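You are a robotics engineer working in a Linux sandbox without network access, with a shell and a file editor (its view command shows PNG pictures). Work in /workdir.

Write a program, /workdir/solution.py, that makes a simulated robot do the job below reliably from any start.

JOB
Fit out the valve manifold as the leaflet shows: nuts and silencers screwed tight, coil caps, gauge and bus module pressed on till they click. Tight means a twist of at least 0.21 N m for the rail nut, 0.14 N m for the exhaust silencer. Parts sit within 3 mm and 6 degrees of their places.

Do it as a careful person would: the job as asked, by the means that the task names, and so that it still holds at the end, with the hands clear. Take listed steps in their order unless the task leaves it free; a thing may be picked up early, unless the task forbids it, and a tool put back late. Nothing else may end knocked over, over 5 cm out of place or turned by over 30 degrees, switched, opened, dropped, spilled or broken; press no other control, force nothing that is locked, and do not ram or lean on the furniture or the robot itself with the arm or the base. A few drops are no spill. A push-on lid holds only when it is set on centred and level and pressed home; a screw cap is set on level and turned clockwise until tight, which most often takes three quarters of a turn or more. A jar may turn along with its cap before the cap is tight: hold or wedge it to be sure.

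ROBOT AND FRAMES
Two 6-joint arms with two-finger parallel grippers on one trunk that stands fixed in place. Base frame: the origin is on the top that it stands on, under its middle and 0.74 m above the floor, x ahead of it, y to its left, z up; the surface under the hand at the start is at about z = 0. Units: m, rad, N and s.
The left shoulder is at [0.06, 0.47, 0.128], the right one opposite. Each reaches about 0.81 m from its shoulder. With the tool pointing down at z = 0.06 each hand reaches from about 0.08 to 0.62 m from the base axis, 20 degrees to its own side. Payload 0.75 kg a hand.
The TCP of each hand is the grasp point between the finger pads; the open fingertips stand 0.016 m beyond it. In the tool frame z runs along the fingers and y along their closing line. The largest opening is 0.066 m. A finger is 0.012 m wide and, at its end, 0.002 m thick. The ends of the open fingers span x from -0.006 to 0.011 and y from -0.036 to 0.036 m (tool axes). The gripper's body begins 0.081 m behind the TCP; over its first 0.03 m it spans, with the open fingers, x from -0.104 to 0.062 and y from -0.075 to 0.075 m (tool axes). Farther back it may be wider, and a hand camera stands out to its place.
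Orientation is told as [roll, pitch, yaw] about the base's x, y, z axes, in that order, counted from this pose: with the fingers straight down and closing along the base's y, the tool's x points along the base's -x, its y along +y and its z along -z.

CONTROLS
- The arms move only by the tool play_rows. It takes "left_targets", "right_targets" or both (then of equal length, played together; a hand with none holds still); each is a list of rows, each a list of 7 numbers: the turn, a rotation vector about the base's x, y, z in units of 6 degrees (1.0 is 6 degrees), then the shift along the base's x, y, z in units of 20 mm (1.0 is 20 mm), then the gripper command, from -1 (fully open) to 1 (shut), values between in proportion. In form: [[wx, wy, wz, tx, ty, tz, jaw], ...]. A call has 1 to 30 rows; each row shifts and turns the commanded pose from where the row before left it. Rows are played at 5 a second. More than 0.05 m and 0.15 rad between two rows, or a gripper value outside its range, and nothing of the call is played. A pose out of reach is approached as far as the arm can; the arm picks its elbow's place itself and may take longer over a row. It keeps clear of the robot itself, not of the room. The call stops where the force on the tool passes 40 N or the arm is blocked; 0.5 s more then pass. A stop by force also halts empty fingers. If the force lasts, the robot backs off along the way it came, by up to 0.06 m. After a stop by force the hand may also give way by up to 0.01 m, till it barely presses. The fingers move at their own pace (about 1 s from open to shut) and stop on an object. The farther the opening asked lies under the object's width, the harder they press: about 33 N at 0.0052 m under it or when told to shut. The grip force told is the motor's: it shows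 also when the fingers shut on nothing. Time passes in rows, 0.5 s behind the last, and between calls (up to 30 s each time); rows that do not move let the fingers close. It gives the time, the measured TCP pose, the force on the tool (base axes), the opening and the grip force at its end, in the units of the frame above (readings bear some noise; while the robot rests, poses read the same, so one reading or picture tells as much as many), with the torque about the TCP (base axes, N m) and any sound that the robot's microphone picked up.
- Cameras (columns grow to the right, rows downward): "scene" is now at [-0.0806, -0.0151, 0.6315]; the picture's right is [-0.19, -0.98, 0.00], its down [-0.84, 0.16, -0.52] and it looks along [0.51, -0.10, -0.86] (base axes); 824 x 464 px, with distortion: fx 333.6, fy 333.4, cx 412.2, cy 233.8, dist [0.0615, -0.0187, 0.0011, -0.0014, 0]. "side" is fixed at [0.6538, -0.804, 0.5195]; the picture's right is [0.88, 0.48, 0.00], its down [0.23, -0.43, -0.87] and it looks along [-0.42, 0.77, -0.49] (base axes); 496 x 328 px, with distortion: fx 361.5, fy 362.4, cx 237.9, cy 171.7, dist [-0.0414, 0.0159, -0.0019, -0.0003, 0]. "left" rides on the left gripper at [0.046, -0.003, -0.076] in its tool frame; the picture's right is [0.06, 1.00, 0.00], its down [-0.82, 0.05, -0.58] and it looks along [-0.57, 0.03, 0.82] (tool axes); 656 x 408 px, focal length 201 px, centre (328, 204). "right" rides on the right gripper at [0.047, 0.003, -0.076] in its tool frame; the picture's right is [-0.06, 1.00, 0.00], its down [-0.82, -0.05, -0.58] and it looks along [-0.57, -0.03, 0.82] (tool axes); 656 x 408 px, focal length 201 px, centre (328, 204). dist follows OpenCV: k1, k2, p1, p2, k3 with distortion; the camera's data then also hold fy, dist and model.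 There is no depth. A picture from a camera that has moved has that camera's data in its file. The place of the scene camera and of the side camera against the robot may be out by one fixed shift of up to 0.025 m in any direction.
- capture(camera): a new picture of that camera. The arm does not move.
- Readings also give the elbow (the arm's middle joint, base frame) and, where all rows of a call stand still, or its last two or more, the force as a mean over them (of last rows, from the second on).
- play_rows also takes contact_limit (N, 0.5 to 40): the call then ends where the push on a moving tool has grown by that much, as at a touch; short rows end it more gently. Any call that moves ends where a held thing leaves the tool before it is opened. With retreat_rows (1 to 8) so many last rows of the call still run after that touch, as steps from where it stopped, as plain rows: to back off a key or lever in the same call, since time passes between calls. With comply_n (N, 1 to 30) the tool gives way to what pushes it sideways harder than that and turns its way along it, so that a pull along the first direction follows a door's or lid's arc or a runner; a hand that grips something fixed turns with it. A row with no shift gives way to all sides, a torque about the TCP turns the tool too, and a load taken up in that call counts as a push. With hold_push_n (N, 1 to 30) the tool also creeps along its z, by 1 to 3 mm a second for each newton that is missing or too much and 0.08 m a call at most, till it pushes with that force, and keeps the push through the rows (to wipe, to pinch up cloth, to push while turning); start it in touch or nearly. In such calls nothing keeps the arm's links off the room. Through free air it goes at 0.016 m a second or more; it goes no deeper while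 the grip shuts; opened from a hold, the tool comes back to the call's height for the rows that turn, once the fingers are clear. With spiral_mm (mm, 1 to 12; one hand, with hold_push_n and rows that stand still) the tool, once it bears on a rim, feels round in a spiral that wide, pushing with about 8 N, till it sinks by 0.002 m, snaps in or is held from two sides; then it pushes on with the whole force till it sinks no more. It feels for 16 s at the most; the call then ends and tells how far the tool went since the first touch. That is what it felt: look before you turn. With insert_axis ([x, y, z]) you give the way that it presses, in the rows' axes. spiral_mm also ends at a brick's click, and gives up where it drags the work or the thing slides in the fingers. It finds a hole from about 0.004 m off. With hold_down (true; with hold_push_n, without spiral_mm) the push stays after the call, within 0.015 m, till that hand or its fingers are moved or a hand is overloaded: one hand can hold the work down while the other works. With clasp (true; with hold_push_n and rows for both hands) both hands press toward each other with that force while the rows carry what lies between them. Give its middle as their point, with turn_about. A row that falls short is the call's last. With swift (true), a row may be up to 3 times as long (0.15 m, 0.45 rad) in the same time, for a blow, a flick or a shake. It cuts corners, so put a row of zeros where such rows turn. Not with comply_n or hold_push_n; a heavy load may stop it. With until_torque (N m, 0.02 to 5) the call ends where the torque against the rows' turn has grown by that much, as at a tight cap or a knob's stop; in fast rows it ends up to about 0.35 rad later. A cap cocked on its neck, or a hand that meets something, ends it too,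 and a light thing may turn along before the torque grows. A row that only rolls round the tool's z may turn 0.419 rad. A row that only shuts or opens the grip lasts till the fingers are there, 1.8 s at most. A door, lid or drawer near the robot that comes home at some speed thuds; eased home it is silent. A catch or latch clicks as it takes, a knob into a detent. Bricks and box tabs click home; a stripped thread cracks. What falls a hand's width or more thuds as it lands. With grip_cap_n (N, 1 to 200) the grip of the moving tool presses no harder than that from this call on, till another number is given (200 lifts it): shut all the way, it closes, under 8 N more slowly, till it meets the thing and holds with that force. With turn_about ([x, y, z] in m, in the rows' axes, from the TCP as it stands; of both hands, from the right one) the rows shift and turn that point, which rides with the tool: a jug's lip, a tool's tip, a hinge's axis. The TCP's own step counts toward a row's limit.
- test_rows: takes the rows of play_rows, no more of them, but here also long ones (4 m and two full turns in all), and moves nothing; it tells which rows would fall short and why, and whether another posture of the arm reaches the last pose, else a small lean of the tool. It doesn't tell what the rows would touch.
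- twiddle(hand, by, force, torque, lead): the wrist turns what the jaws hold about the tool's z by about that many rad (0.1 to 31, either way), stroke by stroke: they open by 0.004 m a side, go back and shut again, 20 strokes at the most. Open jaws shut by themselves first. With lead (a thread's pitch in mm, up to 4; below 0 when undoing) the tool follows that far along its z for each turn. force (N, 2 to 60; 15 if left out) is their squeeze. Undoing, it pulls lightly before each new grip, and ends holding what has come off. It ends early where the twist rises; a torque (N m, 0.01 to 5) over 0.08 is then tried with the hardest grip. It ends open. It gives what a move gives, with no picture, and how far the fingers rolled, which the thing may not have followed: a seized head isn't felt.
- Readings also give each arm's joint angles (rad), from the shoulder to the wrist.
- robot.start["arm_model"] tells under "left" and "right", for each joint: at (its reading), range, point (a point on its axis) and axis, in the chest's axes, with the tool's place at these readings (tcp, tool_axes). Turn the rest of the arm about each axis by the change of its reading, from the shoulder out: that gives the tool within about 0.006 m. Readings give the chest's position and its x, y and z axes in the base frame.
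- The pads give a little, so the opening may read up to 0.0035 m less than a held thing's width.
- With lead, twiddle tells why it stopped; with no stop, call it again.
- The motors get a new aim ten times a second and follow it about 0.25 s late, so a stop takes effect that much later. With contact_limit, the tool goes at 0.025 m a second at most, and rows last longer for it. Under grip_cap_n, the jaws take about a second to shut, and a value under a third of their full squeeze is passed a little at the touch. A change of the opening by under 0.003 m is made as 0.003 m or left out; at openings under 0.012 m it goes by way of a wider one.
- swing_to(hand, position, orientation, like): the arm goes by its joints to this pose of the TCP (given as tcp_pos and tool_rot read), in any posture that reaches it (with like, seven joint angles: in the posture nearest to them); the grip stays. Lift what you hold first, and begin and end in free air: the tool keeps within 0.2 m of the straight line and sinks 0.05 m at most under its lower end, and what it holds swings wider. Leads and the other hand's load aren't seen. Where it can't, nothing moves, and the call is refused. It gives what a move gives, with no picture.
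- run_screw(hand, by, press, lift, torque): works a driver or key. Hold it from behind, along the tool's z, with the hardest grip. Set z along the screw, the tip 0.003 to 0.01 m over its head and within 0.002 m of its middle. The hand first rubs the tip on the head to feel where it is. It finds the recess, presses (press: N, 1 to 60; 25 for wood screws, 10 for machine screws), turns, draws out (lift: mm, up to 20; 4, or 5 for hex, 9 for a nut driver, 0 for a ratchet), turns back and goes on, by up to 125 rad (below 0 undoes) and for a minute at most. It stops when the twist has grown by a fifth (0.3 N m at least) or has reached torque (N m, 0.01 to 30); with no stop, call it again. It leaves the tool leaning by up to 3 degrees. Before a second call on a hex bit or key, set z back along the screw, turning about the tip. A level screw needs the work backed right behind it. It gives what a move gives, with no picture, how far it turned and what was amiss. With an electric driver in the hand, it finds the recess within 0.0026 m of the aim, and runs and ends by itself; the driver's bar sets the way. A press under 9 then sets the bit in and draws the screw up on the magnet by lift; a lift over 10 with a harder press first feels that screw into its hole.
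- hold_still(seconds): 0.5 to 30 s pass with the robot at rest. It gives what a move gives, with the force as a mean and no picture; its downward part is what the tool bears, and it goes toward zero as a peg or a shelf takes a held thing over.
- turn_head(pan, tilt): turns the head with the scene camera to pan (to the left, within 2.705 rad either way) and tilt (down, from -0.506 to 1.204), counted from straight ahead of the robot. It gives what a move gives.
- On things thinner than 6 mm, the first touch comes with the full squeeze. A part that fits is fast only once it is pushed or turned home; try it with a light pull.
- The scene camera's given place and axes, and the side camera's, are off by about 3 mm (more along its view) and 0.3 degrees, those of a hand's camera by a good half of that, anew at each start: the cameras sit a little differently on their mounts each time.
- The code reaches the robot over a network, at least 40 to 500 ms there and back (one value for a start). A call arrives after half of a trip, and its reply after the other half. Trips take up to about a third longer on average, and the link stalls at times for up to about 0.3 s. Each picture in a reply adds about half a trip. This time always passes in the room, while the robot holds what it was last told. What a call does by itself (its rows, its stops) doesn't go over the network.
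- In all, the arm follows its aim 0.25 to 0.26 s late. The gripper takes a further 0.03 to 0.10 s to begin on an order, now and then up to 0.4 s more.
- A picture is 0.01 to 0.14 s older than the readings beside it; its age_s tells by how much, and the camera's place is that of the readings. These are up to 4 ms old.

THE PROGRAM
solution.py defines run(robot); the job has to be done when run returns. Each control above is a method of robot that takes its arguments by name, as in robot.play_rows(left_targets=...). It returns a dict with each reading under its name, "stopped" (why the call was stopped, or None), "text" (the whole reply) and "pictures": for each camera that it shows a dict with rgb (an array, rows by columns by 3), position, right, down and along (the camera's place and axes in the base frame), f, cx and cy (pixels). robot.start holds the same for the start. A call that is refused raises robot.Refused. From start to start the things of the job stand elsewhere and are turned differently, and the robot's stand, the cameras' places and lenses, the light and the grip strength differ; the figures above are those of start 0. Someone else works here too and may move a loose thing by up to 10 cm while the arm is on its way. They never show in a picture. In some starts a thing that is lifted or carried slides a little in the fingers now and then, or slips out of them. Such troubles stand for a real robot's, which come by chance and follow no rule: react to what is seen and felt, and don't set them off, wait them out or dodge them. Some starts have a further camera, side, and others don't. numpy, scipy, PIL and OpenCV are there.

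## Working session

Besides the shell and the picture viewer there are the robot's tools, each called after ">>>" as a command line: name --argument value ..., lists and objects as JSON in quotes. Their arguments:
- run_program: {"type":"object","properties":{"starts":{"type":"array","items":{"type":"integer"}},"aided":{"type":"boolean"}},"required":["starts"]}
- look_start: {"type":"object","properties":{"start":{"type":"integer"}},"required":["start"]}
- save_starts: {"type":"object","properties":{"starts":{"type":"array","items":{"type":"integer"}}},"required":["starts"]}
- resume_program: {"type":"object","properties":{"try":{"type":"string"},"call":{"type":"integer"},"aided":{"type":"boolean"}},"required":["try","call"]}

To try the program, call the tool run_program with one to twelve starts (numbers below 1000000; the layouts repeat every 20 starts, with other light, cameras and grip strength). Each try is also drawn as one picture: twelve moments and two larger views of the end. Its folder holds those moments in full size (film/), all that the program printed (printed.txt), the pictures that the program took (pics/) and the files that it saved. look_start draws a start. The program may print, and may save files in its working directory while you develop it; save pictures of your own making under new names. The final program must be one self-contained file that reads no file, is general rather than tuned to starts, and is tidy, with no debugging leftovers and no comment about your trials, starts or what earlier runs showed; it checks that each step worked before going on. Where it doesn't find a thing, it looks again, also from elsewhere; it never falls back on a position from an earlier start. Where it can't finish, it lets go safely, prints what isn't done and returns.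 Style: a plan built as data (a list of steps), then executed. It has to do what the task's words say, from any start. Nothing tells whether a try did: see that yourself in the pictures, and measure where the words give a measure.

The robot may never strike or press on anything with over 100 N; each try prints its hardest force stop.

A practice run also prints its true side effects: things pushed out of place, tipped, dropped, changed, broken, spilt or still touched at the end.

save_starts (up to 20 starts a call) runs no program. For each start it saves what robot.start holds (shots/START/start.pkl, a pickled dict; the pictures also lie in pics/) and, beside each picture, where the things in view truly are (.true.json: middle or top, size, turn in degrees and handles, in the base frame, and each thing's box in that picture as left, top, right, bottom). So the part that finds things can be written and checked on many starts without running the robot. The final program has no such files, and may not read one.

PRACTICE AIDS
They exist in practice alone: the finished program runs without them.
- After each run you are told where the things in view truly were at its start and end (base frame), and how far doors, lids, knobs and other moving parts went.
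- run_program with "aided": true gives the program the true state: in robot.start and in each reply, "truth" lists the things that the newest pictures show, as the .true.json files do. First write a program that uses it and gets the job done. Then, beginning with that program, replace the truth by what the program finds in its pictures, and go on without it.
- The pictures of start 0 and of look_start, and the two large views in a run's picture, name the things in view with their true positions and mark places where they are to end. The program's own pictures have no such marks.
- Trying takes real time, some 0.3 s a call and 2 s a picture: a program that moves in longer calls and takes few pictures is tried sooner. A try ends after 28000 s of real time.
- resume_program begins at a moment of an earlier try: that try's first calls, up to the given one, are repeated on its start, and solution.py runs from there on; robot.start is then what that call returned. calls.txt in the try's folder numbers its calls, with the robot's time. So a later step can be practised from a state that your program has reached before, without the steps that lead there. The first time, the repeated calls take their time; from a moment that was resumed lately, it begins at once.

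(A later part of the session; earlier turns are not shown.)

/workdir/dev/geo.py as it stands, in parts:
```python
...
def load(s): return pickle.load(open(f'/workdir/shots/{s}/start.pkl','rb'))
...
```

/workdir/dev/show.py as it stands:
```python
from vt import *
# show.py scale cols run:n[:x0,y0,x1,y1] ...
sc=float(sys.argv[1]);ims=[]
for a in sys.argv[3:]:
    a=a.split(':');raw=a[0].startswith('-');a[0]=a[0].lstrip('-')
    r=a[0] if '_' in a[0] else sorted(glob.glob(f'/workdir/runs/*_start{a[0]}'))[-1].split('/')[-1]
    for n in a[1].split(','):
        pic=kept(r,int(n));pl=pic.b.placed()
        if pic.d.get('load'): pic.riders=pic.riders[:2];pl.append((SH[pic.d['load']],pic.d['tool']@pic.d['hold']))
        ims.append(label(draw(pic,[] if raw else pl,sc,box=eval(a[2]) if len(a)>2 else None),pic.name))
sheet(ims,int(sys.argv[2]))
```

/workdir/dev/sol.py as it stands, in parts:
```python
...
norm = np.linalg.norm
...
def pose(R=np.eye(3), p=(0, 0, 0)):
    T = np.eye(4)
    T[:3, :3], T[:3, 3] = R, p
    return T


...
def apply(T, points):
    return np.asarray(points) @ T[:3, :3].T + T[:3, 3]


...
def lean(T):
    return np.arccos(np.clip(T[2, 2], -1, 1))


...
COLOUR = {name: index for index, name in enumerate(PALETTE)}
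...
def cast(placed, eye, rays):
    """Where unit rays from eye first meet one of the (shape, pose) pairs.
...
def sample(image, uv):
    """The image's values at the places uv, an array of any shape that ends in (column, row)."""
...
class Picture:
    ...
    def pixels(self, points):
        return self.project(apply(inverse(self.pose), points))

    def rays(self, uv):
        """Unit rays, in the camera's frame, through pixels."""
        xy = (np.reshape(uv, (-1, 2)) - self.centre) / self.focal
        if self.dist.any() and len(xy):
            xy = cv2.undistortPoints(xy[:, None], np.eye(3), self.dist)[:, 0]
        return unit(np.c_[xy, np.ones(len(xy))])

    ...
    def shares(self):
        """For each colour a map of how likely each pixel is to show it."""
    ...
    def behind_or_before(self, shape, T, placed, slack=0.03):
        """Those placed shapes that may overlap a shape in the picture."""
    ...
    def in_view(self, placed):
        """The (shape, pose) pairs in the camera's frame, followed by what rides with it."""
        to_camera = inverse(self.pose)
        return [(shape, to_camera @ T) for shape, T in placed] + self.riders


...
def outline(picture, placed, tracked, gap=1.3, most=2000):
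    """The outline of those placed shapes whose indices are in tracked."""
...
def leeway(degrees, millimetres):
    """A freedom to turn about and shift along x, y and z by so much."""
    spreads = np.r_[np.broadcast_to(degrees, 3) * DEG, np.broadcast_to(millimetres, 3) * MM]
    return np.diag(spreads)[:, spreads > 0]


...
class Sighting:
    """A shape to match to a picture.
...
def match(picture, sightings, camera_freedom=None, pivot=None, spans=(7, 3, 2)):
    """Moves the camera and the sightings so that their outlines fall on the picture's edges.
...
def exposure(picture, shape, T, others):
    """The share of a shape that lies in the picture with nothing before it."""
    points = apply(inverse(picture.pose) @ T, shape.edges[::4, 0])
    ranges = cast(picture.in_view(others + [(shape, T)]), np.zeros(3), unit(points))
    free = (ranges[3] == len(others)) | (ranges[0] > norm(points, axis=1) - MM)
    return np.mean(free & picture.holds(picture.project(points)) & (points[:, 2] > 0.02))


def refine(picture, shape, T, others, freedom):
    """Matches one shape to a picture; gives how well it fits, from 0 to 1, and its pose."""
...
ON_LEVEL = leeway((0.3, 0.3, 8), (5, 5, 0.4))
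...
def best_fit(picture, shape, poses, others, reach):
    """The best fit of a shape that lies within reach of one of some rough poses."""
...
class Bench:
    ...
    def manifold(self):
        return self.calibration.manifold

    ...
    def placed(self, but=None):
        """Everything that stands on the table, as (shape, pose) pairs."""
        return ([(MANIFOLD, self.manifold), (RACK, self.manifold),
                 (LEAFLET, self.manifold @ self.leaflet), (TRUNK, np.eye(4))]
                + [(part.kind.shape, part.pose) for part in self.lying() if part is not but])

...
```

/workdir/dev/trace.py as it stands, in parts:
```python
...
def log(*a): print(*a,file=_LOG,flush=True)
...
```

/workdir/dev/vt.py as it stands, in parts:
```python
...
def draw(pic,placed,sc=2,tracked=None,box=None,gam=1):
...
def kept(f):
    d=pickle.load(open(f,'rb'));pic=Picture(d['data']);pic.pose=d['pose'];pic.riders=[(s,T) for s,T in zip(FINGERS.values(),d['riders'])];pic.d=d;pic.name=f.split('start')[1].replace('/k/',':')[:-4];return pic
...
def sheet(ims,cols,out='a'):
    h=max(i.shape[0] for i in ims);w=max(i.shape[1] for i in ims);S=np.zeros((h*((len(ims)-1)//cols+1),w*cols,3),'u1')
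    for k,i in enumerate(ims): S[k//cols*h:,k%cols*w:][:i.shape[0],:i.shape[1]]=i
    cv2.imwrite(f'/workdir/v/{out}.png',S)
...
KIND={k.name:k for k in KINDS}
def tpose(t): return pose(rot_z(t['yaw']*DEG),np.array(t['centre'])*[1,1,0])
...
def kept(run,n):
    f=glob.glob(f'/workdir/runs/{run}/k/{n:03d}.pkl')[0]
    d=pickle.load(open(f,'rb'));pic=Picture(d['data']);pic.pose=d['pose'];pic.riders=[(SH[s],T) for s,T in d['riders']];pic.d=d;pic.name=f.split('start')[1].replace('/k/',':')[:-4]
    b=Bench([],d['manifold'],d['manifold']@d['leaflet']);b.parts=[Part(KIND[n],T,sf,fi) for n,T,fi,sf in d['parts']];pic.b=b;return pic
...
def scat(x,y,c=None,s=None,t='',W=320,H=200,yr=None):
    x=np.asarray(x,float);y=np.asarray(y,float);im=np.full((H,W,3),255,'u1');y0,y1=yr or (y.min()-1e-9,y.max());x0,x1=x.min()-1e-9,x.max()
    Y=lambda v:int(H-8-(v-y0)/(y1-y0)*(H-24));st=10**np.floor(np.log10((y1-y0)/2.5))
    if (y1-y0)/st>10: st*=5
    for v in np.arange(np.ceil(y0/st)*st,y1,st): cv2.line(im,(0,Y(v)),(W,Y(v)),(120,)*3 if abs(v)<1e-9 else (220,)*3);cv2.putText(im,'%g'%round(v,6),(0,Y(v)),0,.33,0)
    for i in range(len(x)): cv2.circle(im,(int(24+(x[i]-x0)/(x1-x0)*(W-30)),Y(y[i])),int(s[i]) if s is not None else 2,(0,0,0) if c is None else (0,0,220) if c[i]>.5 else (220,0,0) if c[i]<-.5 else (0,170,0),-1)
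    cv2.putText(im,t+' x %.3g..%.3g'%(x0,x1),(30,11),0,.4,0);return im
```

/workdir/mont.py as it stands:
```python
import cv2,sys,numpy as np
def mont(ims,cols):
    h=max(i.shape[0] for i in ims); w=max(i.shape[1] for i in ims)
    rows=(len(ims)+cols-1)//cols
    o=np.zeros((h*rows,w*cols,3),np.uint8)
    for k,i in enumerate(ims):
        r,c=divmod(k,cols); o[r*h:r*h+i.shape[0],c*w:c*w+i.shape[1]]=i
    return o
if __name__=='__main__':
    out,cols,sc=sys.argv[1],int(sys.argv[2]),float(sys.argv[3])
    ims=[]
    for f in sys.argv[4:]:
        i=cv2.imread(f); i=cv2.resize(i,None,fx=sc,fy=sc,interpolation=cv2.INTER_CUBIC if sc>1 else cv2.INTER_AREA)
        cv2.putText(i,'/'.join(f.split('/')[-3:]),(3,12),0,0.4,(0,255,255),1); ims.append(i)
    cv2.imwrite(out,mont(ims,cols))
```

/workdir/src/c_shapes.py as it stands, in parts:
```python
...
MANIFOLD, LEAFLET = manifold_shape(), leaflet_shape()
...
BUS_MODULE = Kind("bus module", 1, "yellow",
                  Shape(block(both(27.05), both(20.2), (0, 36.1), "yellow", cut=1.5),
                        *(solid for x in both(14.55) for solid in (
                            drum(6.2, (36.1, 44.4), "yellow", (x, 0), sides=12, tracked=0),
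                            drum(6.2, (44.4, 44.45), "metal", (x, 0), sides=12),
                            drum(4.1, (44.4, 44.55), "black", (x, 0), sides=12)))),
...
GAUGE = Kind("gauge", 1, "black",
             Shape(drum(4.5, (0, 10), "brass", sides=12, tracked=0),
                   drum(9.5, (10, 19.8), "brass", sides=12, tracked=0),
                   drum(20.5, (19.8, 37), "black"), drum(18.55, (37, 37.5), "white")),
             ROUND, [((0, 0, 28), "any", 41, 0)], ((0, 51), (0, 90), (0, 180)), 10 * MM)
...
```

>>> run_program --starts '[20,21,22,23,24,26,28,51]' --aided true

```text
start 20: the program ran to its end; ended at 2268 s after 1397 calls; force stops 0; side effects: none; picture: runs/020_start20/film.png
truly, at the start (base frame, m): blue valve middle [0.396, 0.154, 0.019], turned -156.0 degrees; green valve middle [0.152, 0.025, 0.019], turned 63.0 degrees; blue valve middle [0.129, 0.17, 0.019], turned -66.0 degrees; blanking plate middle [0.159, 0.34, 0.017], turned -28.0 degrees; green valve middle [0.217, 0.048, 0.019], turned -21.0 degrees; blue valve middle [0.304, 0.197, 0.019], turned -111.0 degrees; clamp rail middle [0.43, -0.164, 0.006], turned -87.0 degrees; coil cap middle [0.246, -0.396, 0.013], turned -30.0 degrees; coil cap middle [0.113, -0.357, 0.013], turned -103.0 degrees; coil cap middle [0.226, -0.224, 0.013], turned 50.0 degrees; coil cap middle [0.233, -0.034, 0.013], turned -165.0 degrees; coil cap middle [0.206, -0.398, 0.013], turned -24.0 degrees; rail nut middle [0.374, 0.228, 0.008], turned 166.0 degrees; rail nut middle [0.472, 0.067, 0.008], turned -10.0 degrees; exhaust silencer middle [0.342, -0.323, 0.024], turned -80.0 degrees; exhaust silencer middle [0.292, -0.507, 0.024], turned -31.0 degrees
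truly, at the end (base frame, m): blue valve middle [0.315, -0.185, 0.047], turned -90.0 degrees; green valve middle [0.315, -0.151, 0.047], turned -90.0 degrees; blue valve middle [0.315, -0.083, 0.047], turned -90.0 degrees; blanking plate middle [0.315, -0.117, 0.045], turned -90.0 degrees; green valve middle [0.315, -0.049, 0.047], turned -90.0 degrees; blue valve middle [0.315, -0.015, 0.047], turned -90.0 degrees; clamp rail middle [0.302, -0.1, 0.068], turned -90.0 degrees; coil cap middle [0.33, -0.083, 0.071], turned 90.0 degrees; coil cap middle [0.33, -0.185, 0.071], turned -180.0 degrees; coil cap middle [0.33, -0.015, 0.071], turned -1.0 degrees; coil cap middle [0.33, -0.049, 0.071], turned 179.0 degrees; coil cap middle [0.33, -0.151, 0.071], turned -90.0 degrees; rail nut middle [0.302, 0.022, 0.082], turned 81.0 degrees; rail nut middle [0.302, -0.222, 0.082], turned -22.0 degrees; exhaust silencer middle [0.377, -0.145, 0.043], turned -60.0 degrees; exhaust silencer middle [0.377, -0.21, 0.043], turned -119.0 degrees
set on rail nut (stud 2): the rail nut can't be made out
set on rail nut (stud 2): the rail nut can't be made out
set on rail nut (stud 2): the rail nut can't be made out
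press on coil cap (coil 2): the coil cap does not sit right on coil 2
press on coil cap (coil 2): the coil cap does not go into coil 2
The manifold is fitted out.

start 21: the program ran to its end; ended at 2659 s after 1549 calls; force stops 0; side effects: none; picture: runs/020_start21/film.png
truly, at the start (base frame, m): blue valve middle [0.167, 0.024, 0.019], turned 86.0 degrees; green valve middle [0.293, 0.204, 0.019], turned -66.0 degrees; blue valve middle [0.17, 0.113, 0.019], turned 71.0 degrees; blanking plate middle [0.381, 0.373, 0.017], turned -33.0 degrees; green valve middle [0.438, 0.242, 0.019], turned -129.0 degrees; blue valve middle [0.257, 0.385, 0.019], turned -11.0 degrees; clamp rail middle [0.439, 0.01, 0.006], turned -90.0 degrees; coil cap middle [0.222, -0.277, 0.013], turned -168.0 degrees; coil cap middle [0.511, -0.106, 0.013], turned 15.0 degrees; coil cap middle [0.392, -0.179, 0.013], turned -168.0 degrees; coil cap middle [0.343, -0.364, 0.013], turned 95.0 degrees; coil cap middle [0.244, -0.217, 0.013], turned -163.0 degrees; rail nut middle [0.496, 0.014, 0.008], turned 37.0 degrees; rail nut middle [0.643, 0.254, 0.008], turned -145.0 degrees; exhaust silencer middle [0.205, -0.099, 0.024], turned -158.0 degrees; exhaust silencer middle [0.223, -0.348, 0.024], turned -26.0 degrees
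truly, at the end (base frame, m): blue valve middle [0.315, 0.017, 0.047], turned -90.0 degrees; green valve middle [0.315, -0.051, 0.047], turned -91.0 degrees; blue valve middle [0.315, 0.085, 0.047], turned -90.0 degrees; blanking plate middle [0.315, -0.017, 0.045], turned -90.0 degrees; green valve middle [0.315, 0.051, 0.047], turned -90.0 degrees; blue valve middle [0.315, -0.085, 0.047], turned -90.0 degrees; clamp rail middle [0.302, 0.0, 0.068], turned -90.0 degrees; coil cap middle [0.33, 0.017, 0.071], turned 89.0 degrees; coil cap middle [0.33, 0.085, 0.071], turned 90.0 degrees; coil cap middle [0.33, 0.051, 0.071], turned 180.0 degrees; coil cap middle [0.141, -0.002, 0.013], turned -91.0 degrees; coil cap middle [0.244, -0.217, 0.013], turned -163.0 degrees; rail nut middle [0.302, -0.122, 0.082], turned -59.0 degrees; rail nut middle [0.302, 0.122, 0.082], turned 171.0 degrees; exhaust silencer middle [0.377, -0.045, 0.043], turned -89.0 degrees; exhaust silencer middle [0.377, -0.11, 0.043], turned -174.0 degrees
set on blue valve (station 1): the blue valve is not where it was
set on rail nut (stud 1): the rail nut can't be made out
set on rail nut (stud 2): the rail nut can't be made out
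press on coil cap (coil 3): the coil cap does not sit right on coil 3
press on coil cap (coil 3): the coil cap is not where it was
press on coil cap (coil 3): the coil cap is not where it was
press on coil cap (coil 3): the coil cap does not go into coil 3
press on coil cap (coil 3): the coil cap does not go into coil 3
press on coil cap (coil 3): the coil cap does not go into coil 3
press on coil cap (coil 3): the coil cap does not go into coil 3
press on coil cap (coil 3): the coil cap does not go into coil 3
Not done: press on coil cap (coil 3); press on coil cap (coil 5)

start 22: the program ran to its end; ended at 1739 s after 1554 calls; force stops 1, the hardest at 40 N; side effects: none; picture: runs/020_start22/film.png
truly, at the start (base frame, m): blue valve middle [0.233, 0.151, 0.019], turned -148.0 degrees; green valve middle [0.246, 0.373, 0.019], turned 130.0 degrees; blue valve middle [-0.007, 0.132, 0.019], turned -87.0 degrees; blanking plate middle [0.108, 0.174, 0.017], turned -77.0 degrees; green valve middle [0.356, 0.269, 0.019], turned -20.0 degrees; blue valve middle [0.338, 0.166, 0.019], turned -127.0 degrees; clamp rail middle [0.426, -0.08, 0.006], turned 92.0 degrees; coil cap middle [0.272, -0.236, 0.013], turned -85.0 degrees; coil cap middle [0.171, -0.096, 0.013], turned 106.0 degrees; coil cap middle [0.518, -0.361, 0.013], turned -101.0 degrees; coil cap middle [0.468, -0.114, 0.013], turned -151.0 degrees; coil cap middle [0.399, -0.245, 0.013], turned 60.0 degrees; rail nut middle [0.129, 0.025, 0.008], turned -61.0 degrees; rail nut middle [0.384, 0.092, 0.008], turned 141.0 degrees; exhaust silencer middle [0.118, -0.347, 0.024], turned 17.0 degrees; exhaust silencer middle [0.479, -0.206, 0.024], turned 72.0 degrees
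truly, at the end (base frame, m): blue valve middle [0.265, -0.135, 0.047], turned -90.0 degrees; green valve middle [0.265, -0.101, 0.047], turned -90.0 degrees; blue valve middle [0.265, -0.033, 0.047], turned -90.0 degrees; blanking plate middle [0.265, -0.067, 0.045], turned -90.0 degrees; green valve middle [0.265, 0.001, 0.047], turned -90.0 degrees; blue valve middle [0.265, 0.035, 0.047], turned -90.0 degrees; clamp rail middle [0.252, -0.05, 0.068], turned -90.0 degrees; coil cap middle [0.272, -0.236, 0.013], turned -85.0 degrees; coil cap middle [0.171, -0.096, 0.013], turned 106.0 degrees; coil cap middle [0.518, -0.361, 0.013], turned -101.0 degrees; coil cap middle [0.468, -0.114, 0.013], turned -151.0 degrees; coil cap middle [0.399, -0.245, 0.013], turned 60.0 degrees; rail nut middle [0.252, 0.072, 0.082], turned 101.0 degrees; rail nut middle [0.252, -0.172, 0.083], turned 84.0 degrees; exhaust silencer middle [0.327, -0.16, 0.043], turned 0.0 degrees; exhaust silencer middle [0.327, -0.095, 0.043], turned 135.0 degrees
set on clamp rail (the studs): the fingers missed the clamp rail
set on clamp rail (the studs): the clamp rail is not where it was
set on clamp rail (the studs): no clamp rail was found that can be gripped
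set on rail nut (stud 1): the rail nut does not sit right on stud 1
set on rail nut (stud 1): the rail nut does not sit right on stud 1
set on rail nut (stud 1): the rail nut does not sit right on stud 1
set on rail nut (stud 1): the rail nut does not sit right on stud 1
set on rail nut (stud 1): the rail nut does not sit right on stud 1
set on rail nut (stud 2): the rail nut is not where it was
press on gauge (the gauge port): the gauge does not sit right on the gauge port
press on gauge (the gauge port): the gauge does not sit right on the gauge port
press on gauge (the gauge port): the gauge does not sit right on the gauge port
press on gauge (the gauge port): the gauge does not sit right on the gauge port
press on gauge (the gauge port): the gauge does not sit right on the gauge port
press on gauge (the gauge port): the gauge does not sit right on the gauge port
press on gauge (the gauge port): the gauge does not sit right on the gauge port
press on gauge (the gauge port): the gauge does not sit right on the gauge port
Not done: press on gauge (the gauge port); press on coil cap (coil 1)

start 23: the program ran to its end; ended at 799 s after 514 calls; force stops 0; side effects: none; picture: runs/020_start23/film.png
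truly, at the start (base frame, m): blue valve middle [0.13, -0.028, 0.019], turned -140.0 degrees; green valve middle [0.47, 0.143, 0.019], turned 168.0 degrees; blue valve middle [0.31, 0.238, 0.019], turned 15.0 degrees; blanking plate middle [0.423, 0.36, 0.017], turned -79.0 degrees; green valve middle [0.251, 0.245, 0.019], turned 174.0 degrees; blue valve middle [0.416, 0.234, 0.019], turned 92.0 degrees; clamp rail middle [0.419, 0.054, 0.006], turned -93.0 degrees; coil cap middle [0.455, -0.212, 0.013], turned -100.0 degrees; coil cap middle [0.185, -0.108, 0.013], turned -1.0 degrees; coil cap middle [0.262, -0.29, 0.013], turned 60.0 degrees; coil cap middle [0.039, -0.301, 0.013], turned 127.0 degrees; coil cap middle [0.376, -0.062, 0.013], turned -123.0 degrees; rail nut middle [0.132, 0.113, 0.008], turned -173.0 degrees; rail nut middle [0.052, 0.143, 0.008], turned 33.0 degrees; exhaust silencer middle [0.122, -0.212, 0.024], turned -50.0 degrees; exhaust silencer middle [0.213, -0.328, 0.024], turned 140.0 degrees
truly, at the end (base frame, m): blue valve middle [0.265, 0.085, 0.047], turned -90.0 degrees; green valve middle [0.265, -0.051, 0.047], turned -90.0 degrees; blue valve middle [0.265, 0.017, 0.047], turned -90.0 degrees; blanking plate middle [0.265, -0.017, 0.045], turned -90.0 degrees; green valve middle [0.265, 0.051, 0.047], turned -90.0 degrees; blue valve middle [0.265, -0.085, 0.047], turned -90.0 degrees; clamp rail middle [0.252, 0.001, 0.068], turned -90.0 degrees; coil cap middle [0.455, -0.212, 0.013], turned -100.0 degrees; coil cap middle [0.185, -0.108, 0.013], turned -1.0 degrees; coil cap middle [0.262, -0.29, 0.013], turned 60.0 degrees; coil cap middle [0.039, -0.301, 0.013], turned 127.0 degrees; coil cap middle [0.376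, -0.062, 0.013], turned -123.0 degrees; rail nut middle [0.252, 0.122, 0.083], turned 96.0 degrees; rail nut middle [0.052, 0.143, 0.008], turned 33.0 degrees; exhaust silencer middle [0.122, -0.212, 0.024], turned -50.0 degrees; exhaust silencer middle [0.213, -0.328, 0.024], turned 140.0 degrees
set on clamp rail (the studs): no clamp rail was found that can be gripped
set on rail nut (stud 2): the rail nut is not where it was
set on rail nut (stud 2): the rail nut is not where it was
set on rail nut (stud 2): the rail nut is not where it was
set on rail nut (stud 2): the rail nut is not where it was
set on rail nut (stud 2): the rail nut is not where it was
set on rail nut (stud 2): the rail nut is not where it was
set on rail nut (stud 2): the rail nut is not where it was
set on rail nut (stud 2): the rail nut can't be made out
Not done: set on rail nut (stud 2); tighten rail nut (stud 2)

start 24: the program ran to its end; ended at 1185 s after 796 calls; force stops 3, the hardest at 40 N; side effects: none; picture: runs/020_start24/film.png
truly, at the start (base frame, m): blue valve middle [0.18, 0.017, 0.019], turned 4.0 degrees; green valve middle [0.367, 0.278, 0.019], turned 113.0 degrees; blue valve middle [0.475, 0.245, 0.019], turned -163.0 degrees; blanking plate middle [0.504, 0.355, 0.017], turned -88.0 degrees; green valve middle [0.234, 0.217, 0.019], turned -3.0 degrees; blue valve middle [0.498, 0.12, 0.019], turned 114.0 degrees; clamp rail middle [0.443, -0.072, 0.006], turned -82.0 degrees; coil cap middle [0.464, -0.398, 0.013], turned 35.0 degrees; coil cap middle [0.232, -0.329, 0.013], turned -1.0 degrees; coil cap middle [0.247, -0.221, 0.013], turned -176.0 degrees; coil cap middle [0.371, -0.409, 0.013], turned 146.0 degrees; coil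 cap middle [0.194, -0.069, 0.013], turned 111.0 degrees; rail nut middle [0.124, 0.304, 0.008], turned -125.0 degrees; rail nut middle [0.319, 0.35, 0.008], turned 126.0 degrees; exhaust silencer middle [0.622, -0.284, 0.024], turned 171.0 degrees; exhaust silencer middle [0.362, -0.362, 0.024], turned 98.0 degrees
truly, at the end (base frame, m): blue valve middle [0.315, 0.017, 0.047], turned -90.0 degrees; green valve middle [0.315, -0.051, 0.047], turned -90.0 degrees; blue valve middle [0.315, 0.085, 0.047], turned -90.0 degrees; blanking plate middle [0.315, -0.017, 0.045], turned -90.0 degrees; green valve middle [0.315, 0.051, 0.047], turned -90.0 degrees; blue valve middle [0.315, -0.085, 0.047], turned -90.0 degrees; clamp rail middle [0.302, 0.0, 0.068], turned 90.0 degrees; coil cap middle [0.464, -0.398, 0.013], turned 35.0 degrees; coil cap middle [0.232, -0.329, 0.013], turned -1.0 degrees; coil cap middle [0.247, -0.221, 0.013], turned -176.0 degrees; coil cap middle [0.371, -0.409, 0.013], turned 146.0 degrees; coil cap middle [0.194, -0.069, 0.013], turned 111.0 degrees; rail nut middle [0.302, 0.122, 0.082], turned -152.0 degrees; rail nut middle [0.302, -0.122, 0.082], turned 43.0 degrees; exhaust silencer middle [0.377, -0.045, 0.043], turned 1.0 degrees; exhaust silencer middle [0.362, -0.362, 0.024], turned 98.0 degrees
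set on blue valve (station 6): the left arm was stopped on its way
set on blue valve (station 6): the left arm was stopped on its way
set on blue valve (station 6): the left arm was stopped on its way
set on exhaust silencer (exhaust 2): the exhaust silencer is not where it was
set on exhaust silencer (exhaust 2): the exhaust silencer is not where it was
set on exhaust silencer (exhaust 2): the exhaust silencer is not where it was
set on exhaust silencer (exhaust 2): the exhaust silencer is not where it was
set on exhaust silencer (exhaust 2): the exhaust silencer is not where it was
set on exhaust silencer (exhaust 2): the exhaust silencer is not where it was
set on exhaust silencer (exhaust 2): the exhaust silencer is not where it was
set on exhaust silencer (exhaust 2): the exhaust silencer is not where it was
Not done: set on exhaust silencer (exhaust 2); tighten exhaust silencer (exhaust 2)

start 26: the program ran to its end; ended at 1897 s after 1392 calls; force stops 6, the hardest at 40 N; side effects: none; picture: runs/020_start26/film.png
truly, at the start (base frame, m): blue valve middle [0.554, 0.316, 0.019], turned -56.0 degrees; green valve middle [0.279, 0.454, 0.019], turned 82.0 degrees; blue valve middle [0.363, 0.26, 0.019], turned -87.0 degrees; blanking plate middle [0.191, 0.336, 0.017], turned -12.0 degrees; green valve middle [0.641, 0.375, 0.019], turned -91.0 degrees; blue valve middle [0.3, 0.33, 0.019], turned -67.0 degrees; clamp rail middle [0.442, -0.006, 0.006], turned -84.0 degrees; coil cap middle [0.339, -0.277, 0.013], turned 170.0 degrees; coil cap middle [0.25, -0.014, 0.013], turned 136.0 degrees; coil cap middle [0.364, -0.17, 0.013], turned -125.0 degrees; coil cap middle [0.152, -0.279, 0.013], turned 4.0 degrees; coil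 cap middle [0.084, -0.118, 0.013], turned -30.0 degrees; rail nut middle [0.498, 0.189, 0.008], turned -116.0 degrees; rail nut middle [0.228, 0.131, 0.008], turned -176.0 degrees; exhaust silencer middle [0.227, -0.237, 0.024], turned -75.0 degrees; exhaust silencer middle [0.183, 0.044, 0.024], turned 3.0 degrees
truly, at the end (base frame, m): blue valve middle [0.315, -0.035, 0.047], turned -90.0 degrees; green valve middle [0.315, 0.101, 0.047], turned -90.0 degrees; blue valve middle [0.315, 0.135, 0.047], turned -90.0 degrees; blanking plate middle [0.315, 0.033, 0.045], turned -90.0 degrees; green valve middle [0.315, -0.001, 0.047], turned -90.0 degrees; blue valve middle [0.315, 0.067, 0.047], turned -90.0 degrees; clamp rail middle [0.302, 0.05, 0.068], turned -90.0 degrees; coil cap middle [0.33, 0.101, 0.071], turned -90.0 degrees; coil cap middle [0.33, -0.035, 0.071], turned -90.0 degrees; coil cap middle [0.33, -0.001, 0.071], turned -90.0 degrees; coil cap middle [0.33, 0.067, 0.071], turned 180.0 degrees; coil cap middle [0.33, 0.135, 0.071], turned 0.0 degrees; rail nut middle [0.302, -0.072, 0.082], turned 25.0 degrees; rail nut middle [0.302, 0.172, 0.082], turned 138.0 degrees; exhaust silencer middle [0.377, 0.005, 0.043], turned -30.0 degrees; exhaust silencer middle [0.377, -0.06, 0.043], turned 41.0 degrees
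set on rail nut (stud 1): the rail nut is not where it was
press on gauge (the gauge port): the gauge is not where it was
press on coil cap (coil 1): the left arm was stopped on its way
press on coil cap (coil 3): the coil cap does not sit right on coil 3
press on coil cap (coil 3): the coil cap does not sit right on coil 3
press on coil cap (coil 3): the coil cap does not go into coil 3
The manifold is fitted out.

start 28: the program ran to its end; ended at 853 s after 490 calls; force stops 1, the hardest at 40 N; side effects: none; picture: runs/020_start28/film.png
truly, at the start (base frame, m): blue valve middle [0.343, 0.363, 0.019], turned -36.0 degrees; green valve middle [0.097, 0.315, 0.019], turned 142.0 degrees; blue valve middle [0.101, 0.091, 0.019], turned 174.0 degrees; blanking plate middle [0.093, 0.22, 0.017], turned 146.0 degrees; green valve middle [0.189, 0.042, 0.019], turned -25.0 degrees; blue valve middle [0.268, 0.191, 0.019], turned -173.0 degrees; clamp rail middle [0.515, -0.041, 0.006], turned 84.0 degrees; coil cap middle [0.183, -0.536, 0.013], turned 10.0 degrees; coil cap middle [0.436, -0.348, 0.013], turned 148.0 degrees; coil cap middle [0.306, -0.312, 0.013], turned 58.0 degrees; coil cap middle [0.191, -0.094, 0.013], turned -40.0 degrees; coil cap middle [0.318, -0.385, 0.013], turned -17.0 degrees; rail nut middle [0.433, -0.006, 0.008], turned 53.0 degrees; rail nut middle [0.517, 0.193, 0.008], turned 9.0 degrees; exhaust silencer middle [0.364, -0.602, 0.024], turned -4.0 degrees; exhaust silencer middle [0.219, -0.361, 0.024], turned -139.0 degrees
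truly, at the end (base frame, m): blue valve middle [0.315, -0.015, 0.047], turned -90.0 degrees; green valve middle [0.315, -0.151, 0.047], turned -89.0 degrees; blue valve middle [0.315, -0.083, 0.047], turned -90.0 degrees; blanking plate middle [0.315, -0.117, 0.045], turned -90.0 degrees; green valve middle [0.315, -0.049, 0.047], turned -90.0 degrees; blue valve middle [0.315, -0.185, 0.047], turned -90.0 degrees; clamp rail middle [0.302, -0.1, 0.068], turned 90.0 degrees; coil cap middle [0.183, -0.536, 0.013], turned 10.0 degrees; coil cap middle [0.436, -0.348, 0.013], turned 148.0 degrees; coil cap middle [0.306, -0.312, 0.013], turned 58.0 degrees; coil cap middle [0.191, -0.094, 0.013], turned -40.0 degrees; coil cap middle [0.318, -0.385, 0.013], turned -17.0 degrees; rail nut middle [0.433, -0.006, 0.008], turned 53.0 degrees; rail nut middle [0.302, 0.022, 0.082], turned -28.0 degrees; exhaust silencer middle [0.364, -0.602, 0.024], turned -4.0 degrees; exhaust silencer middle [0.219, -0.361, 0.024], turned -139.0 degrees
set on rail nut (stud 1): the rail nut is not where it was
set on rail nut (stud 2): the rail nut is not where it was
set on rail nut (stud 2): the rail nut is not where it was
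set on rail nut (stud 2): the rail nut is not where it was
set on rail nut (stud 2): the rail nut is not where it was
set on rail nut (stud 2): the rail nut is not where it was
set on rail nut (stud 2): the rail nut is not where it was
set on rail nut (stud 2): the right arm was stopped on its way
set on rail nut (stud 2): the rail nut is not where it was
Not done: set on rail nut (stud 2); tighten rail nut (stud 2)

start 51: the program ran to its end; ended at 1546 s after 1225 calls; force stops 1, the hardest at 40 N; side effects: none; picture: runs/020_start51/film.png
truly, at the start (base frame, m): blue valve middle [0.165, 0.192, 0.019], turned 126.0 degrees; green valve middle [0.214, -0.036, 0.019], turned 151.0 degrees; blue valve middle [0.261, 0.14, 0.019], turned 50.0 degrees; blanking plate middle [0.433, 0.219, 0.017], turned -9.0 degrees; green valve middle [0.199, 0.302, 0.019], turned -59.0 degrees; blue valve middle [0.175, 0.1, 0.019], turned -130.0 degrees; clamp rail middle [0.47, -0.227, 0.006], turned -82.0 degrees; coil cap middle [0.571, -0.323, 0.013], turned -161.0 degrees; coil cap middle [0.241, -0.108, 0.013], turned -118.0 degrees; coil cap middle [0.29, -0.357, 0.013], turned -26.0 degrees; coil cap middle [0.024, -0.299, 0.013], turned -96.0 degrees; coil cap middle [0.292, -0.452, 0.013], turned -38.0 degrees; rail nut middle [0.316, 0.202, 0.008], turned 29.0 degrees; rail nut middle [0.571, 0.251, 0.008], turned 59.0 degrees; exhaust silencer middle [0.464, -0.464, 0.024], turned 65.0 degrees; exhaust silencer middle [0.228, -0.402, 0.024], turned -126.0 degrees
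truly, at the end (base frame, m): blue valve middle [0.315, -0.185, 0.047], turned -90.0 degrees; green valve middle [0.315, -0.049, 0.047], turned -90.0 degrees; blue valve middle [0.315, -0.083, 0.047], turned -90.0 degrees; blanking plate middle [0.315, -0.117, 0.045], turned -90.0 degrees; green valve middle [0.315, -0.151, 0.047], turned -90.0 degrees; blue valve middle [0.315, -0.015, 0.047], turned -90.0 degrees; clamp rail middle [0.302, -0.1, 0.068], turned -90.0 degrees; coil cap middle [0.33, -0.151, 0.071], turned -90.0 degrees; coil cap middle [0.33, -0.185, 0.071], turned 0.0 degrees; coil cap middle [0.33, -0.015, 0.071], turned -91.0 degrees; coil cap middle [0.33, -0.083, 0.071], turned -179.0 degrees; coil cap middle [0.33, -0.049, 0.071], turned 90.0 degrees; rail nut middle [0.302, 0.022, 0.082], turned -46.0 degrees; rail nut middle [0.302, -0.222, 0.082], turned -126.0 degrees; exhaust silencer middle [0.377, -0.145, 0.043], turned 99.0 degrees; exhaust silencer middle [0.377, -0.21, 0.043], turned -109.0 degrees
set on blue valve (station 6): the blue valve slipped out of the fingers
The manifold is fitted out.
```

```bash
cd /workdir && cat /tmp/mem.txt | cut -c1-110 && cat > dev/st.sh <<'E'
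#!/bin/bash
# st.sh START 'step pattern' nth(first) count [include-regex] : show parts of a step's log
d=$(ls -d /workdir/runs/*_start$1 | tail -1)
awk -v p="$2" -v a=$3 -v n=$4 '/=====/{on=0; if(index($0,p)){c++; on=(c>=a&&c<a+n)}} on' $d/log.txt | grep -E "${5:-.}" | sed -E 's/ +/ /g; s/\[ /[/g; s/ cpu [0-9]+//; s/stops so far.*//' | cut -c1-${6:-130}
E
chmod +x dev/st.sh; dev/st.sh 23 'rail nut (stud 2' 1 2 'nut|pic'; echo; dev/st.sh 20 'rail nut (stud 2' 1 1 'nut|pic|choose'; echo; dev/st.sh 28 'rail nut (stud 2' 1 2 'nut|pic|choose'; echo;  dev/st.sh 24 'silencer (exhaust 2' 1 2 'silencer|pic|choose'
```

```text
               total        used        free      shared  buff/cache   available
Mem:            3984        1293        1999          13         927        2690
Swap:              0           0           0
USER       PID %CPU %MEM    VSZ   RSS TTY      STAT START   TIME COMMAND
===== set on rail nut (stud 2)
 pic 84
 check rail nut 0.84 d=0.13 [41.4 141.7 12.4] moved [-24.1 -2.8 -0.9] lean 90
 pic 85
 check rail nut 0.73 d=0.13 [71.6 145.5 13.5] moved [30.2 3.8 1.1] lean 90
 pic 86
 check rail nut 0.96 d=0.15 [55.3 142.3 -0.3] moved [-16.3 -3.2 -13.8] lean 0
 pic 87
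 check rail nut 0.49 d=0.15 [56.5 144.1 0.5] moved [1.3 1.8 0.7] lean 0
TROUBLE the rail nut is not where it was
===== set on rail nut (stud 2)
 pic 88
 found rail nut 0.67 [55. 142.1 -0.4] lean 0
 pic 89
 check rail nut 0.77 d=0.15 [57.3 143.3 0.1] moved [2.3 1.2 0.5] lean 0
 pic 90
 check rail nut 0.54 d=0.15 [58.5 136.9 13.7] moved [1.2 -6.4 13.7] lean 90
TROUBLE the rail nut is not where it was

===== set on rail nut (stud 2)
 choose right cost 6.6 stud 2 [463.8 81.3 13.7] slant 42
 pic 88
 check rail nut 0.59 d=0.13 [474.3 66.6 0.3] moved [10.6 -14.7 -13.3] lean 0
 pic 89
 check rail nut 0.83 d=0.14 [469.2 54.5 12.9] moved [-5.1 -12.1 12.5] lean 90
 pic 90
 check rail nut 0.79 d=0.13 [476.1 81.7 13. ] moved [6.9 27.2 0.2] lean 90
 pic 91
 check rail nut 0.79 d=0.13 [467.2 54.2 13.1] moved [-9. -27.4 0. ] lean 90
 pic 92
 check rail nut 0.79 d=0.14 [479.3 76.8 13.7] moved [12.1 22.6 0.7] lean 90
TROUBLE the rail nut can't be made out

===== set on rail nut (stud 2)
 choose left cost 10.7 stud 2 [437.4 -17.6 13.1] slant 37
 pic 79
 check rail nut 0.68 d=0.14 [427.3 8.7 13.3] moved [-10.2 26.2 0.1] lean 90
 pic 80
 check rail nut 0.50 d=0.13 [439.1 -19.6 13.4] moved [11.8 -28.2 0.1] lean 90
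 found rail nut 0.56 [432.1 -11.9 13.5] lean 90
TROUBLE the rail nut is not where it was
===== set on rail nut (stud 2)
 choose left cost 7.4 stud 2 [432.1 -11.9 13.5] slant 35
 pic 81
 check rail nut 0.50 d=0.14 [440.1 5.5 13.5] moved [8. 17.3 -0. ] lean 90
TROUBLE the rail nut is not where it was

===== set on exhaust silencer (exhaust 2)
 choose left cost 9.1 the table [558.9 122.1 11.7] slant 41
 pic 125
 check exhaust silencer 0.41 d=0.12 [607.6 113.4 -0.6] moved [48.7 -8.7 -12.2] lean 0
TROUBLE the exhaust silencer is not where it was
===== set on exhaust silencer (exhaust 2)
 pic 126
 pic 127
 found exhaust silencer 0.74 [360.9 -363.4 -0.7] lean 0
 pic 128
 check exhaust silencer 0.57 d=0.17 [362.5 -364.4 -0.6] moved [1.6 -1.1 0. ] lean 0
 choose right cost 0.0 exhaust 2 [362.5 -364.4 -0.6] slant 0
 pic 129
 check exhaust silencer 0.54 d=0.13 [362.9 -364.3 -0.5] moved [0.4 0.1 0.1] lean 0
TROUBLE the exhaust silencer is not where it was
```

```bash
cd /workdir/dev && export OMP_NUM_THREADS=1 && python show.py 2 4 23:84,85,87:240,70,420,220 20:89:240,70,420,220 28:79,81:240,70,420,220 24:125,129:240,70,420,220
```

```text
(no output)
```

View /workdir/v/a.png

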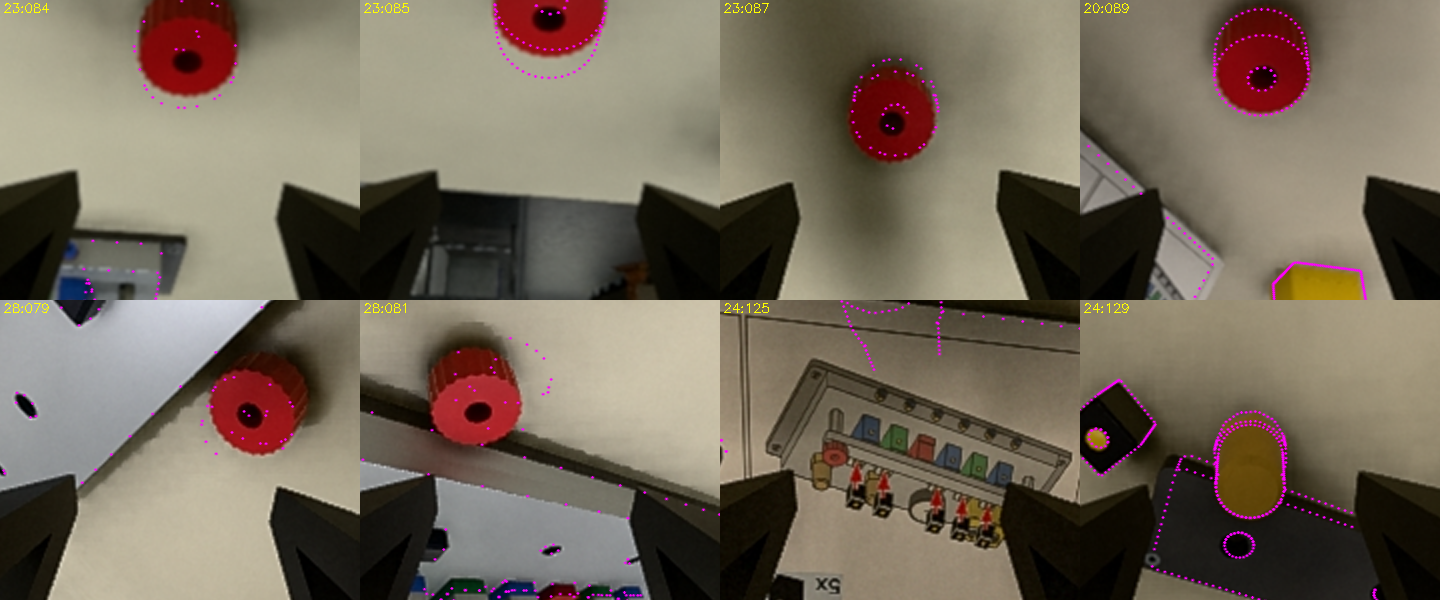

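```bash
cd /workdir/dev && export OMP_NUM_THREADS=1 && cat >> vt.py <<'E'
def rn(s): return s if '_' in s else sorted(glob.glob(f'/workdir/runs/*_start{s}'))[-1].split('/')[-1]
def kp(s): a,b=s.split(':');return kept(rn(a),int(b))
PAL=np.array([(200,220,230),(170,160,150),(255,255,255),(90,90,90),(0,0,0),(0,0,255),(255,0,0),(0,200,0),(0,130,200),(0,255,255)],'u1')
def around(pic,p,r=45): u=pic.pixels(p);return (int(u[0]-r),int(u[1]-r),int(u[0]+r),int(u[1]+r))
def classes(pic,box,sc):
    s=pic.shares.astype('f4');im=PAL[s.argmax(0)];im[s.max(0)<.5]=(255,0,255)
    q=type('P',(),{})();q.rgb=im[:,:,::-1];q.size=pic.size;return draw(q,[],sc,box=box)
E
cat > t35.py <<'E'
from vt import *
ims=[];im2=[]
for s,name in [('23:84','rail nut'),('23:87','rail nut'),('20:89','rail nut'),('28:79','rail nut'),('28:81','rail nut'),('24:129','exhaust silencer')]:
    pic=kp(s);k=KIND[name];t=min([t for t in pic.d['truth'] if t['name']==name],key=lambda t:norm(t['centre']-pic.d['tool'][:3,3]))
    T=tpose(t);near=min([p for p in pic.b.parts if p.kind is k],key=lambda p:norm(p.middle-T[:3,3]));T[2,3]=pic.b.manifold[2,3];oth=pic.b.placed(but=near)
    sc,T=best_fit(pic,k.shape,[T],oth,.012);oth=pic.behind_or_before(k.shape,T,oth)
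    si=Sighting(k.shape,T,ON_LEVEL);match(pic,[si]+[Sighting(*o,trust=0) for o in oth],spans=(4,2))
    s2,T2=refine(pic,k.shape,T,oth,leeway(2,5))
    print(s,'%.2f sup %.2f'%(sc,si.support),'free %.2f'%s2,(T2-T)[:3,3]*1e3,'table',pic.table,'tone',sample(pic.tones,pic.pixels(apply(T,[.008,0,.016]))))
    b=around(pic,apply(T,k.shape.middle),40);ims.append(draw(pic,[(k.shape,T)],3,box=b));im2.append(classes(pic,b,3))
sheet(ims+im2,6)
E
python t35.py
```

```text
23:84 0.66 sup 0.71 free 0.66 [-0.34 -0.05  0.2 ] table [177.48 174.02 149.98] tone [ 0.66  0.04 -0.99]
23:87 0.47 sup 0.57 free 0.52 [-0.04 -0.66  1.67] table [186.76 180.   153.52] tone [ 0.66  0.01 -1.37]
20:89 0.57 sup 0.67 free 0.59 [-0.05 -0.07 -0.04] table [190.2  178.68 158.3 ] tone [ 0.66  0.11 -1.06]
28:79 0.52 sup 0.57 free 0.53 [-0.26  0.69  0.74] table [157.6  149.6  126.16] tone [ 0.64  0.08 -0.66]
28:81 0.39 sup 0.45 free 0.39 [0.78 0.76 1.12] table [200.32 191.76 167.12] tone [ 0.59  0.09 -0.63]
24:129 0.52 sup 0.73 free 0.52 [0.52 0.21 0.64] table [167.8  156.08 128.52] tone [ 0.13 -0.56 -0.8 ]
```

View /workdir/v/a.png

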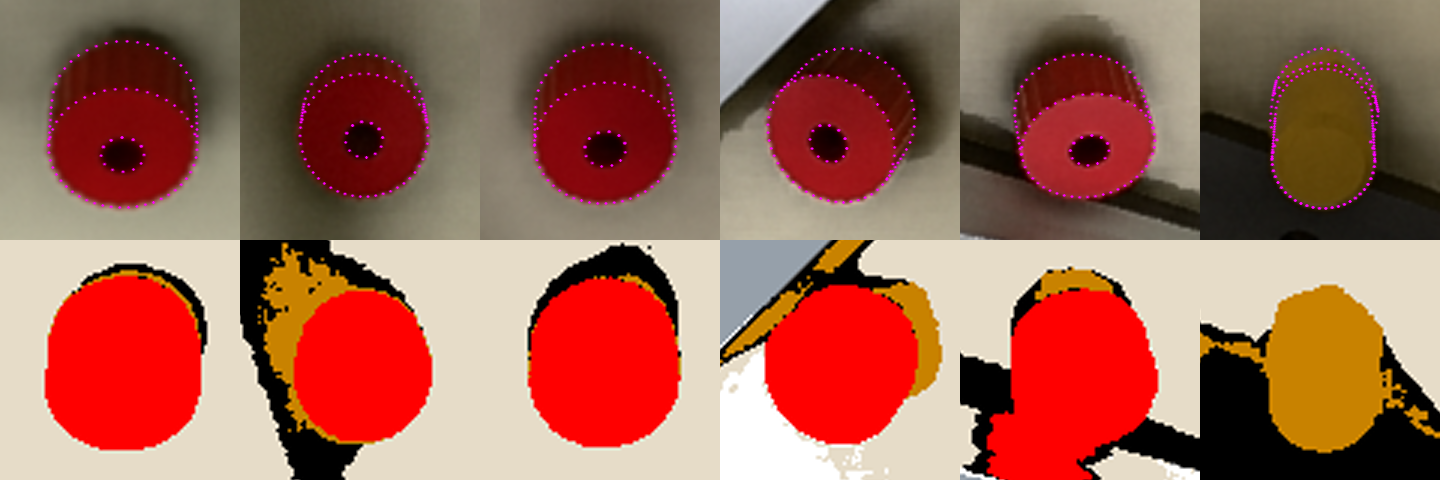

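```bash
cd /workdir/dev && export OMP_NUM_THREADS=1 && cat > t36.py <<'E'
from vt import *
from multiprocessing import Pool
def one(f):
    pic=kept(f);out=[]
    if 'tool' not in pic.d: return out
    b=pic.b;eye=pic.pose[:3,3];tr=pic.d['truth'] or []
    todo=[('manifold',MANIFOLD,b.manifold,None)] if norm(eye-b.manifold[:3,3])<.3 else []
    for p in b.parts:
        near=[t for t in tr if t['name']==p.kind.name and norm((t['centre']-p.middle)[:2])<.012]
        if norm(p.middle-eye)<.24 and lean(p.pose)<.1 and (near or p.kind in(GAUGE,BUS_MODULE) and p.seen_from<.24): todo.append((p.kind.name,p.kind.shape,p.pose,p))
    for name,sh,T,p in todo:
        oth=pic.behind_or_before(sh,T,b.placed(but=p)[p is None:])
        if p:
            if exposure(pic,sh,T,oth)<.6: continue
            s,T=refine(pic,sh,T,oth,leeway(1,2)) if p.fitted else best_fit(pic,sh,[T],oth,.009)
            if s<.35: continue
        l=outline(pic,[(sh,T)]+oth,[0],2.6,most=150);l2=outline(pic,[(sh,T)]+oth,[0],1.3,most=150)
        for k,sg in enumerate((-1,1)):
            uv=l.uv+sg*2.6*l.normal
            cols=[cast(pic.in_view([(sh,T)]+oth),np.zeros(3),pic.rays(uv+d)) for d in ((1.7,0),(-1.7,0),(0,1.7),(0,-1.7))] if len(uv) else []
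            if not cols: continue
            ok=np.all([c[1]==l.sides[:,k] for c in cols],0)
            for c,t,bey,rgb in zip(l.sides[ok,k],sample(pic.tones,uv)[ok],l.beyond[ok,k],sample(pic.smooth,uv)[ok]): out.append((int(pic.name.split(':')[0]),name,c,bey,*t,*rgb))
    return out
fs=sorted(glob.glob('/workdir/runs/02[0]_*/k/*.pkl'))[::3]+sorted(glob.glob('/workdir/runs/019_*/k/*.pkl'))[::2]
with Pool(2) as P: R=sum(P.map(one,fs),[])
pickle.dump(R,open('tones.pkl','wb'));print(len(fs),len(R))
E
time python t36.py; cat > t37.py <<'E'
from vt import *
R=pickle.load(open('tones.pkl','rb'));C=np.array([r[2] for r in R]);X=np.array([r[4:7] for r in R]);N=np.array([r[1] for r in R]);B=np.array([r[3] for r in R])
ims=[]
for name,c in list(COLOUR.items())+[('hole',4)]:
    hole=(N=='rail nut')&~B&(C==4)
    m=np.flatnonzero((C==c)&(hole==(name=='hole')));m=m[::max(1,len(m)//1500)];x=X[m]
    ims.append(scat(np.r_[x[:,2],x[:,2],-2.5,.6],np.r_[x[:,0],x[:,1],0,0],np.r_[np.ones(len(x)),-np.ones(len(x)),0,0],np.zeros(2*len(x)+2),name,W=360,H=250,yr=(-.75,.75)))
sheet(ims,4)
E
python t37.py
```

```text
622 264162
real	0m51.102s
user	1m23.195s
sys	0m6.398s
```

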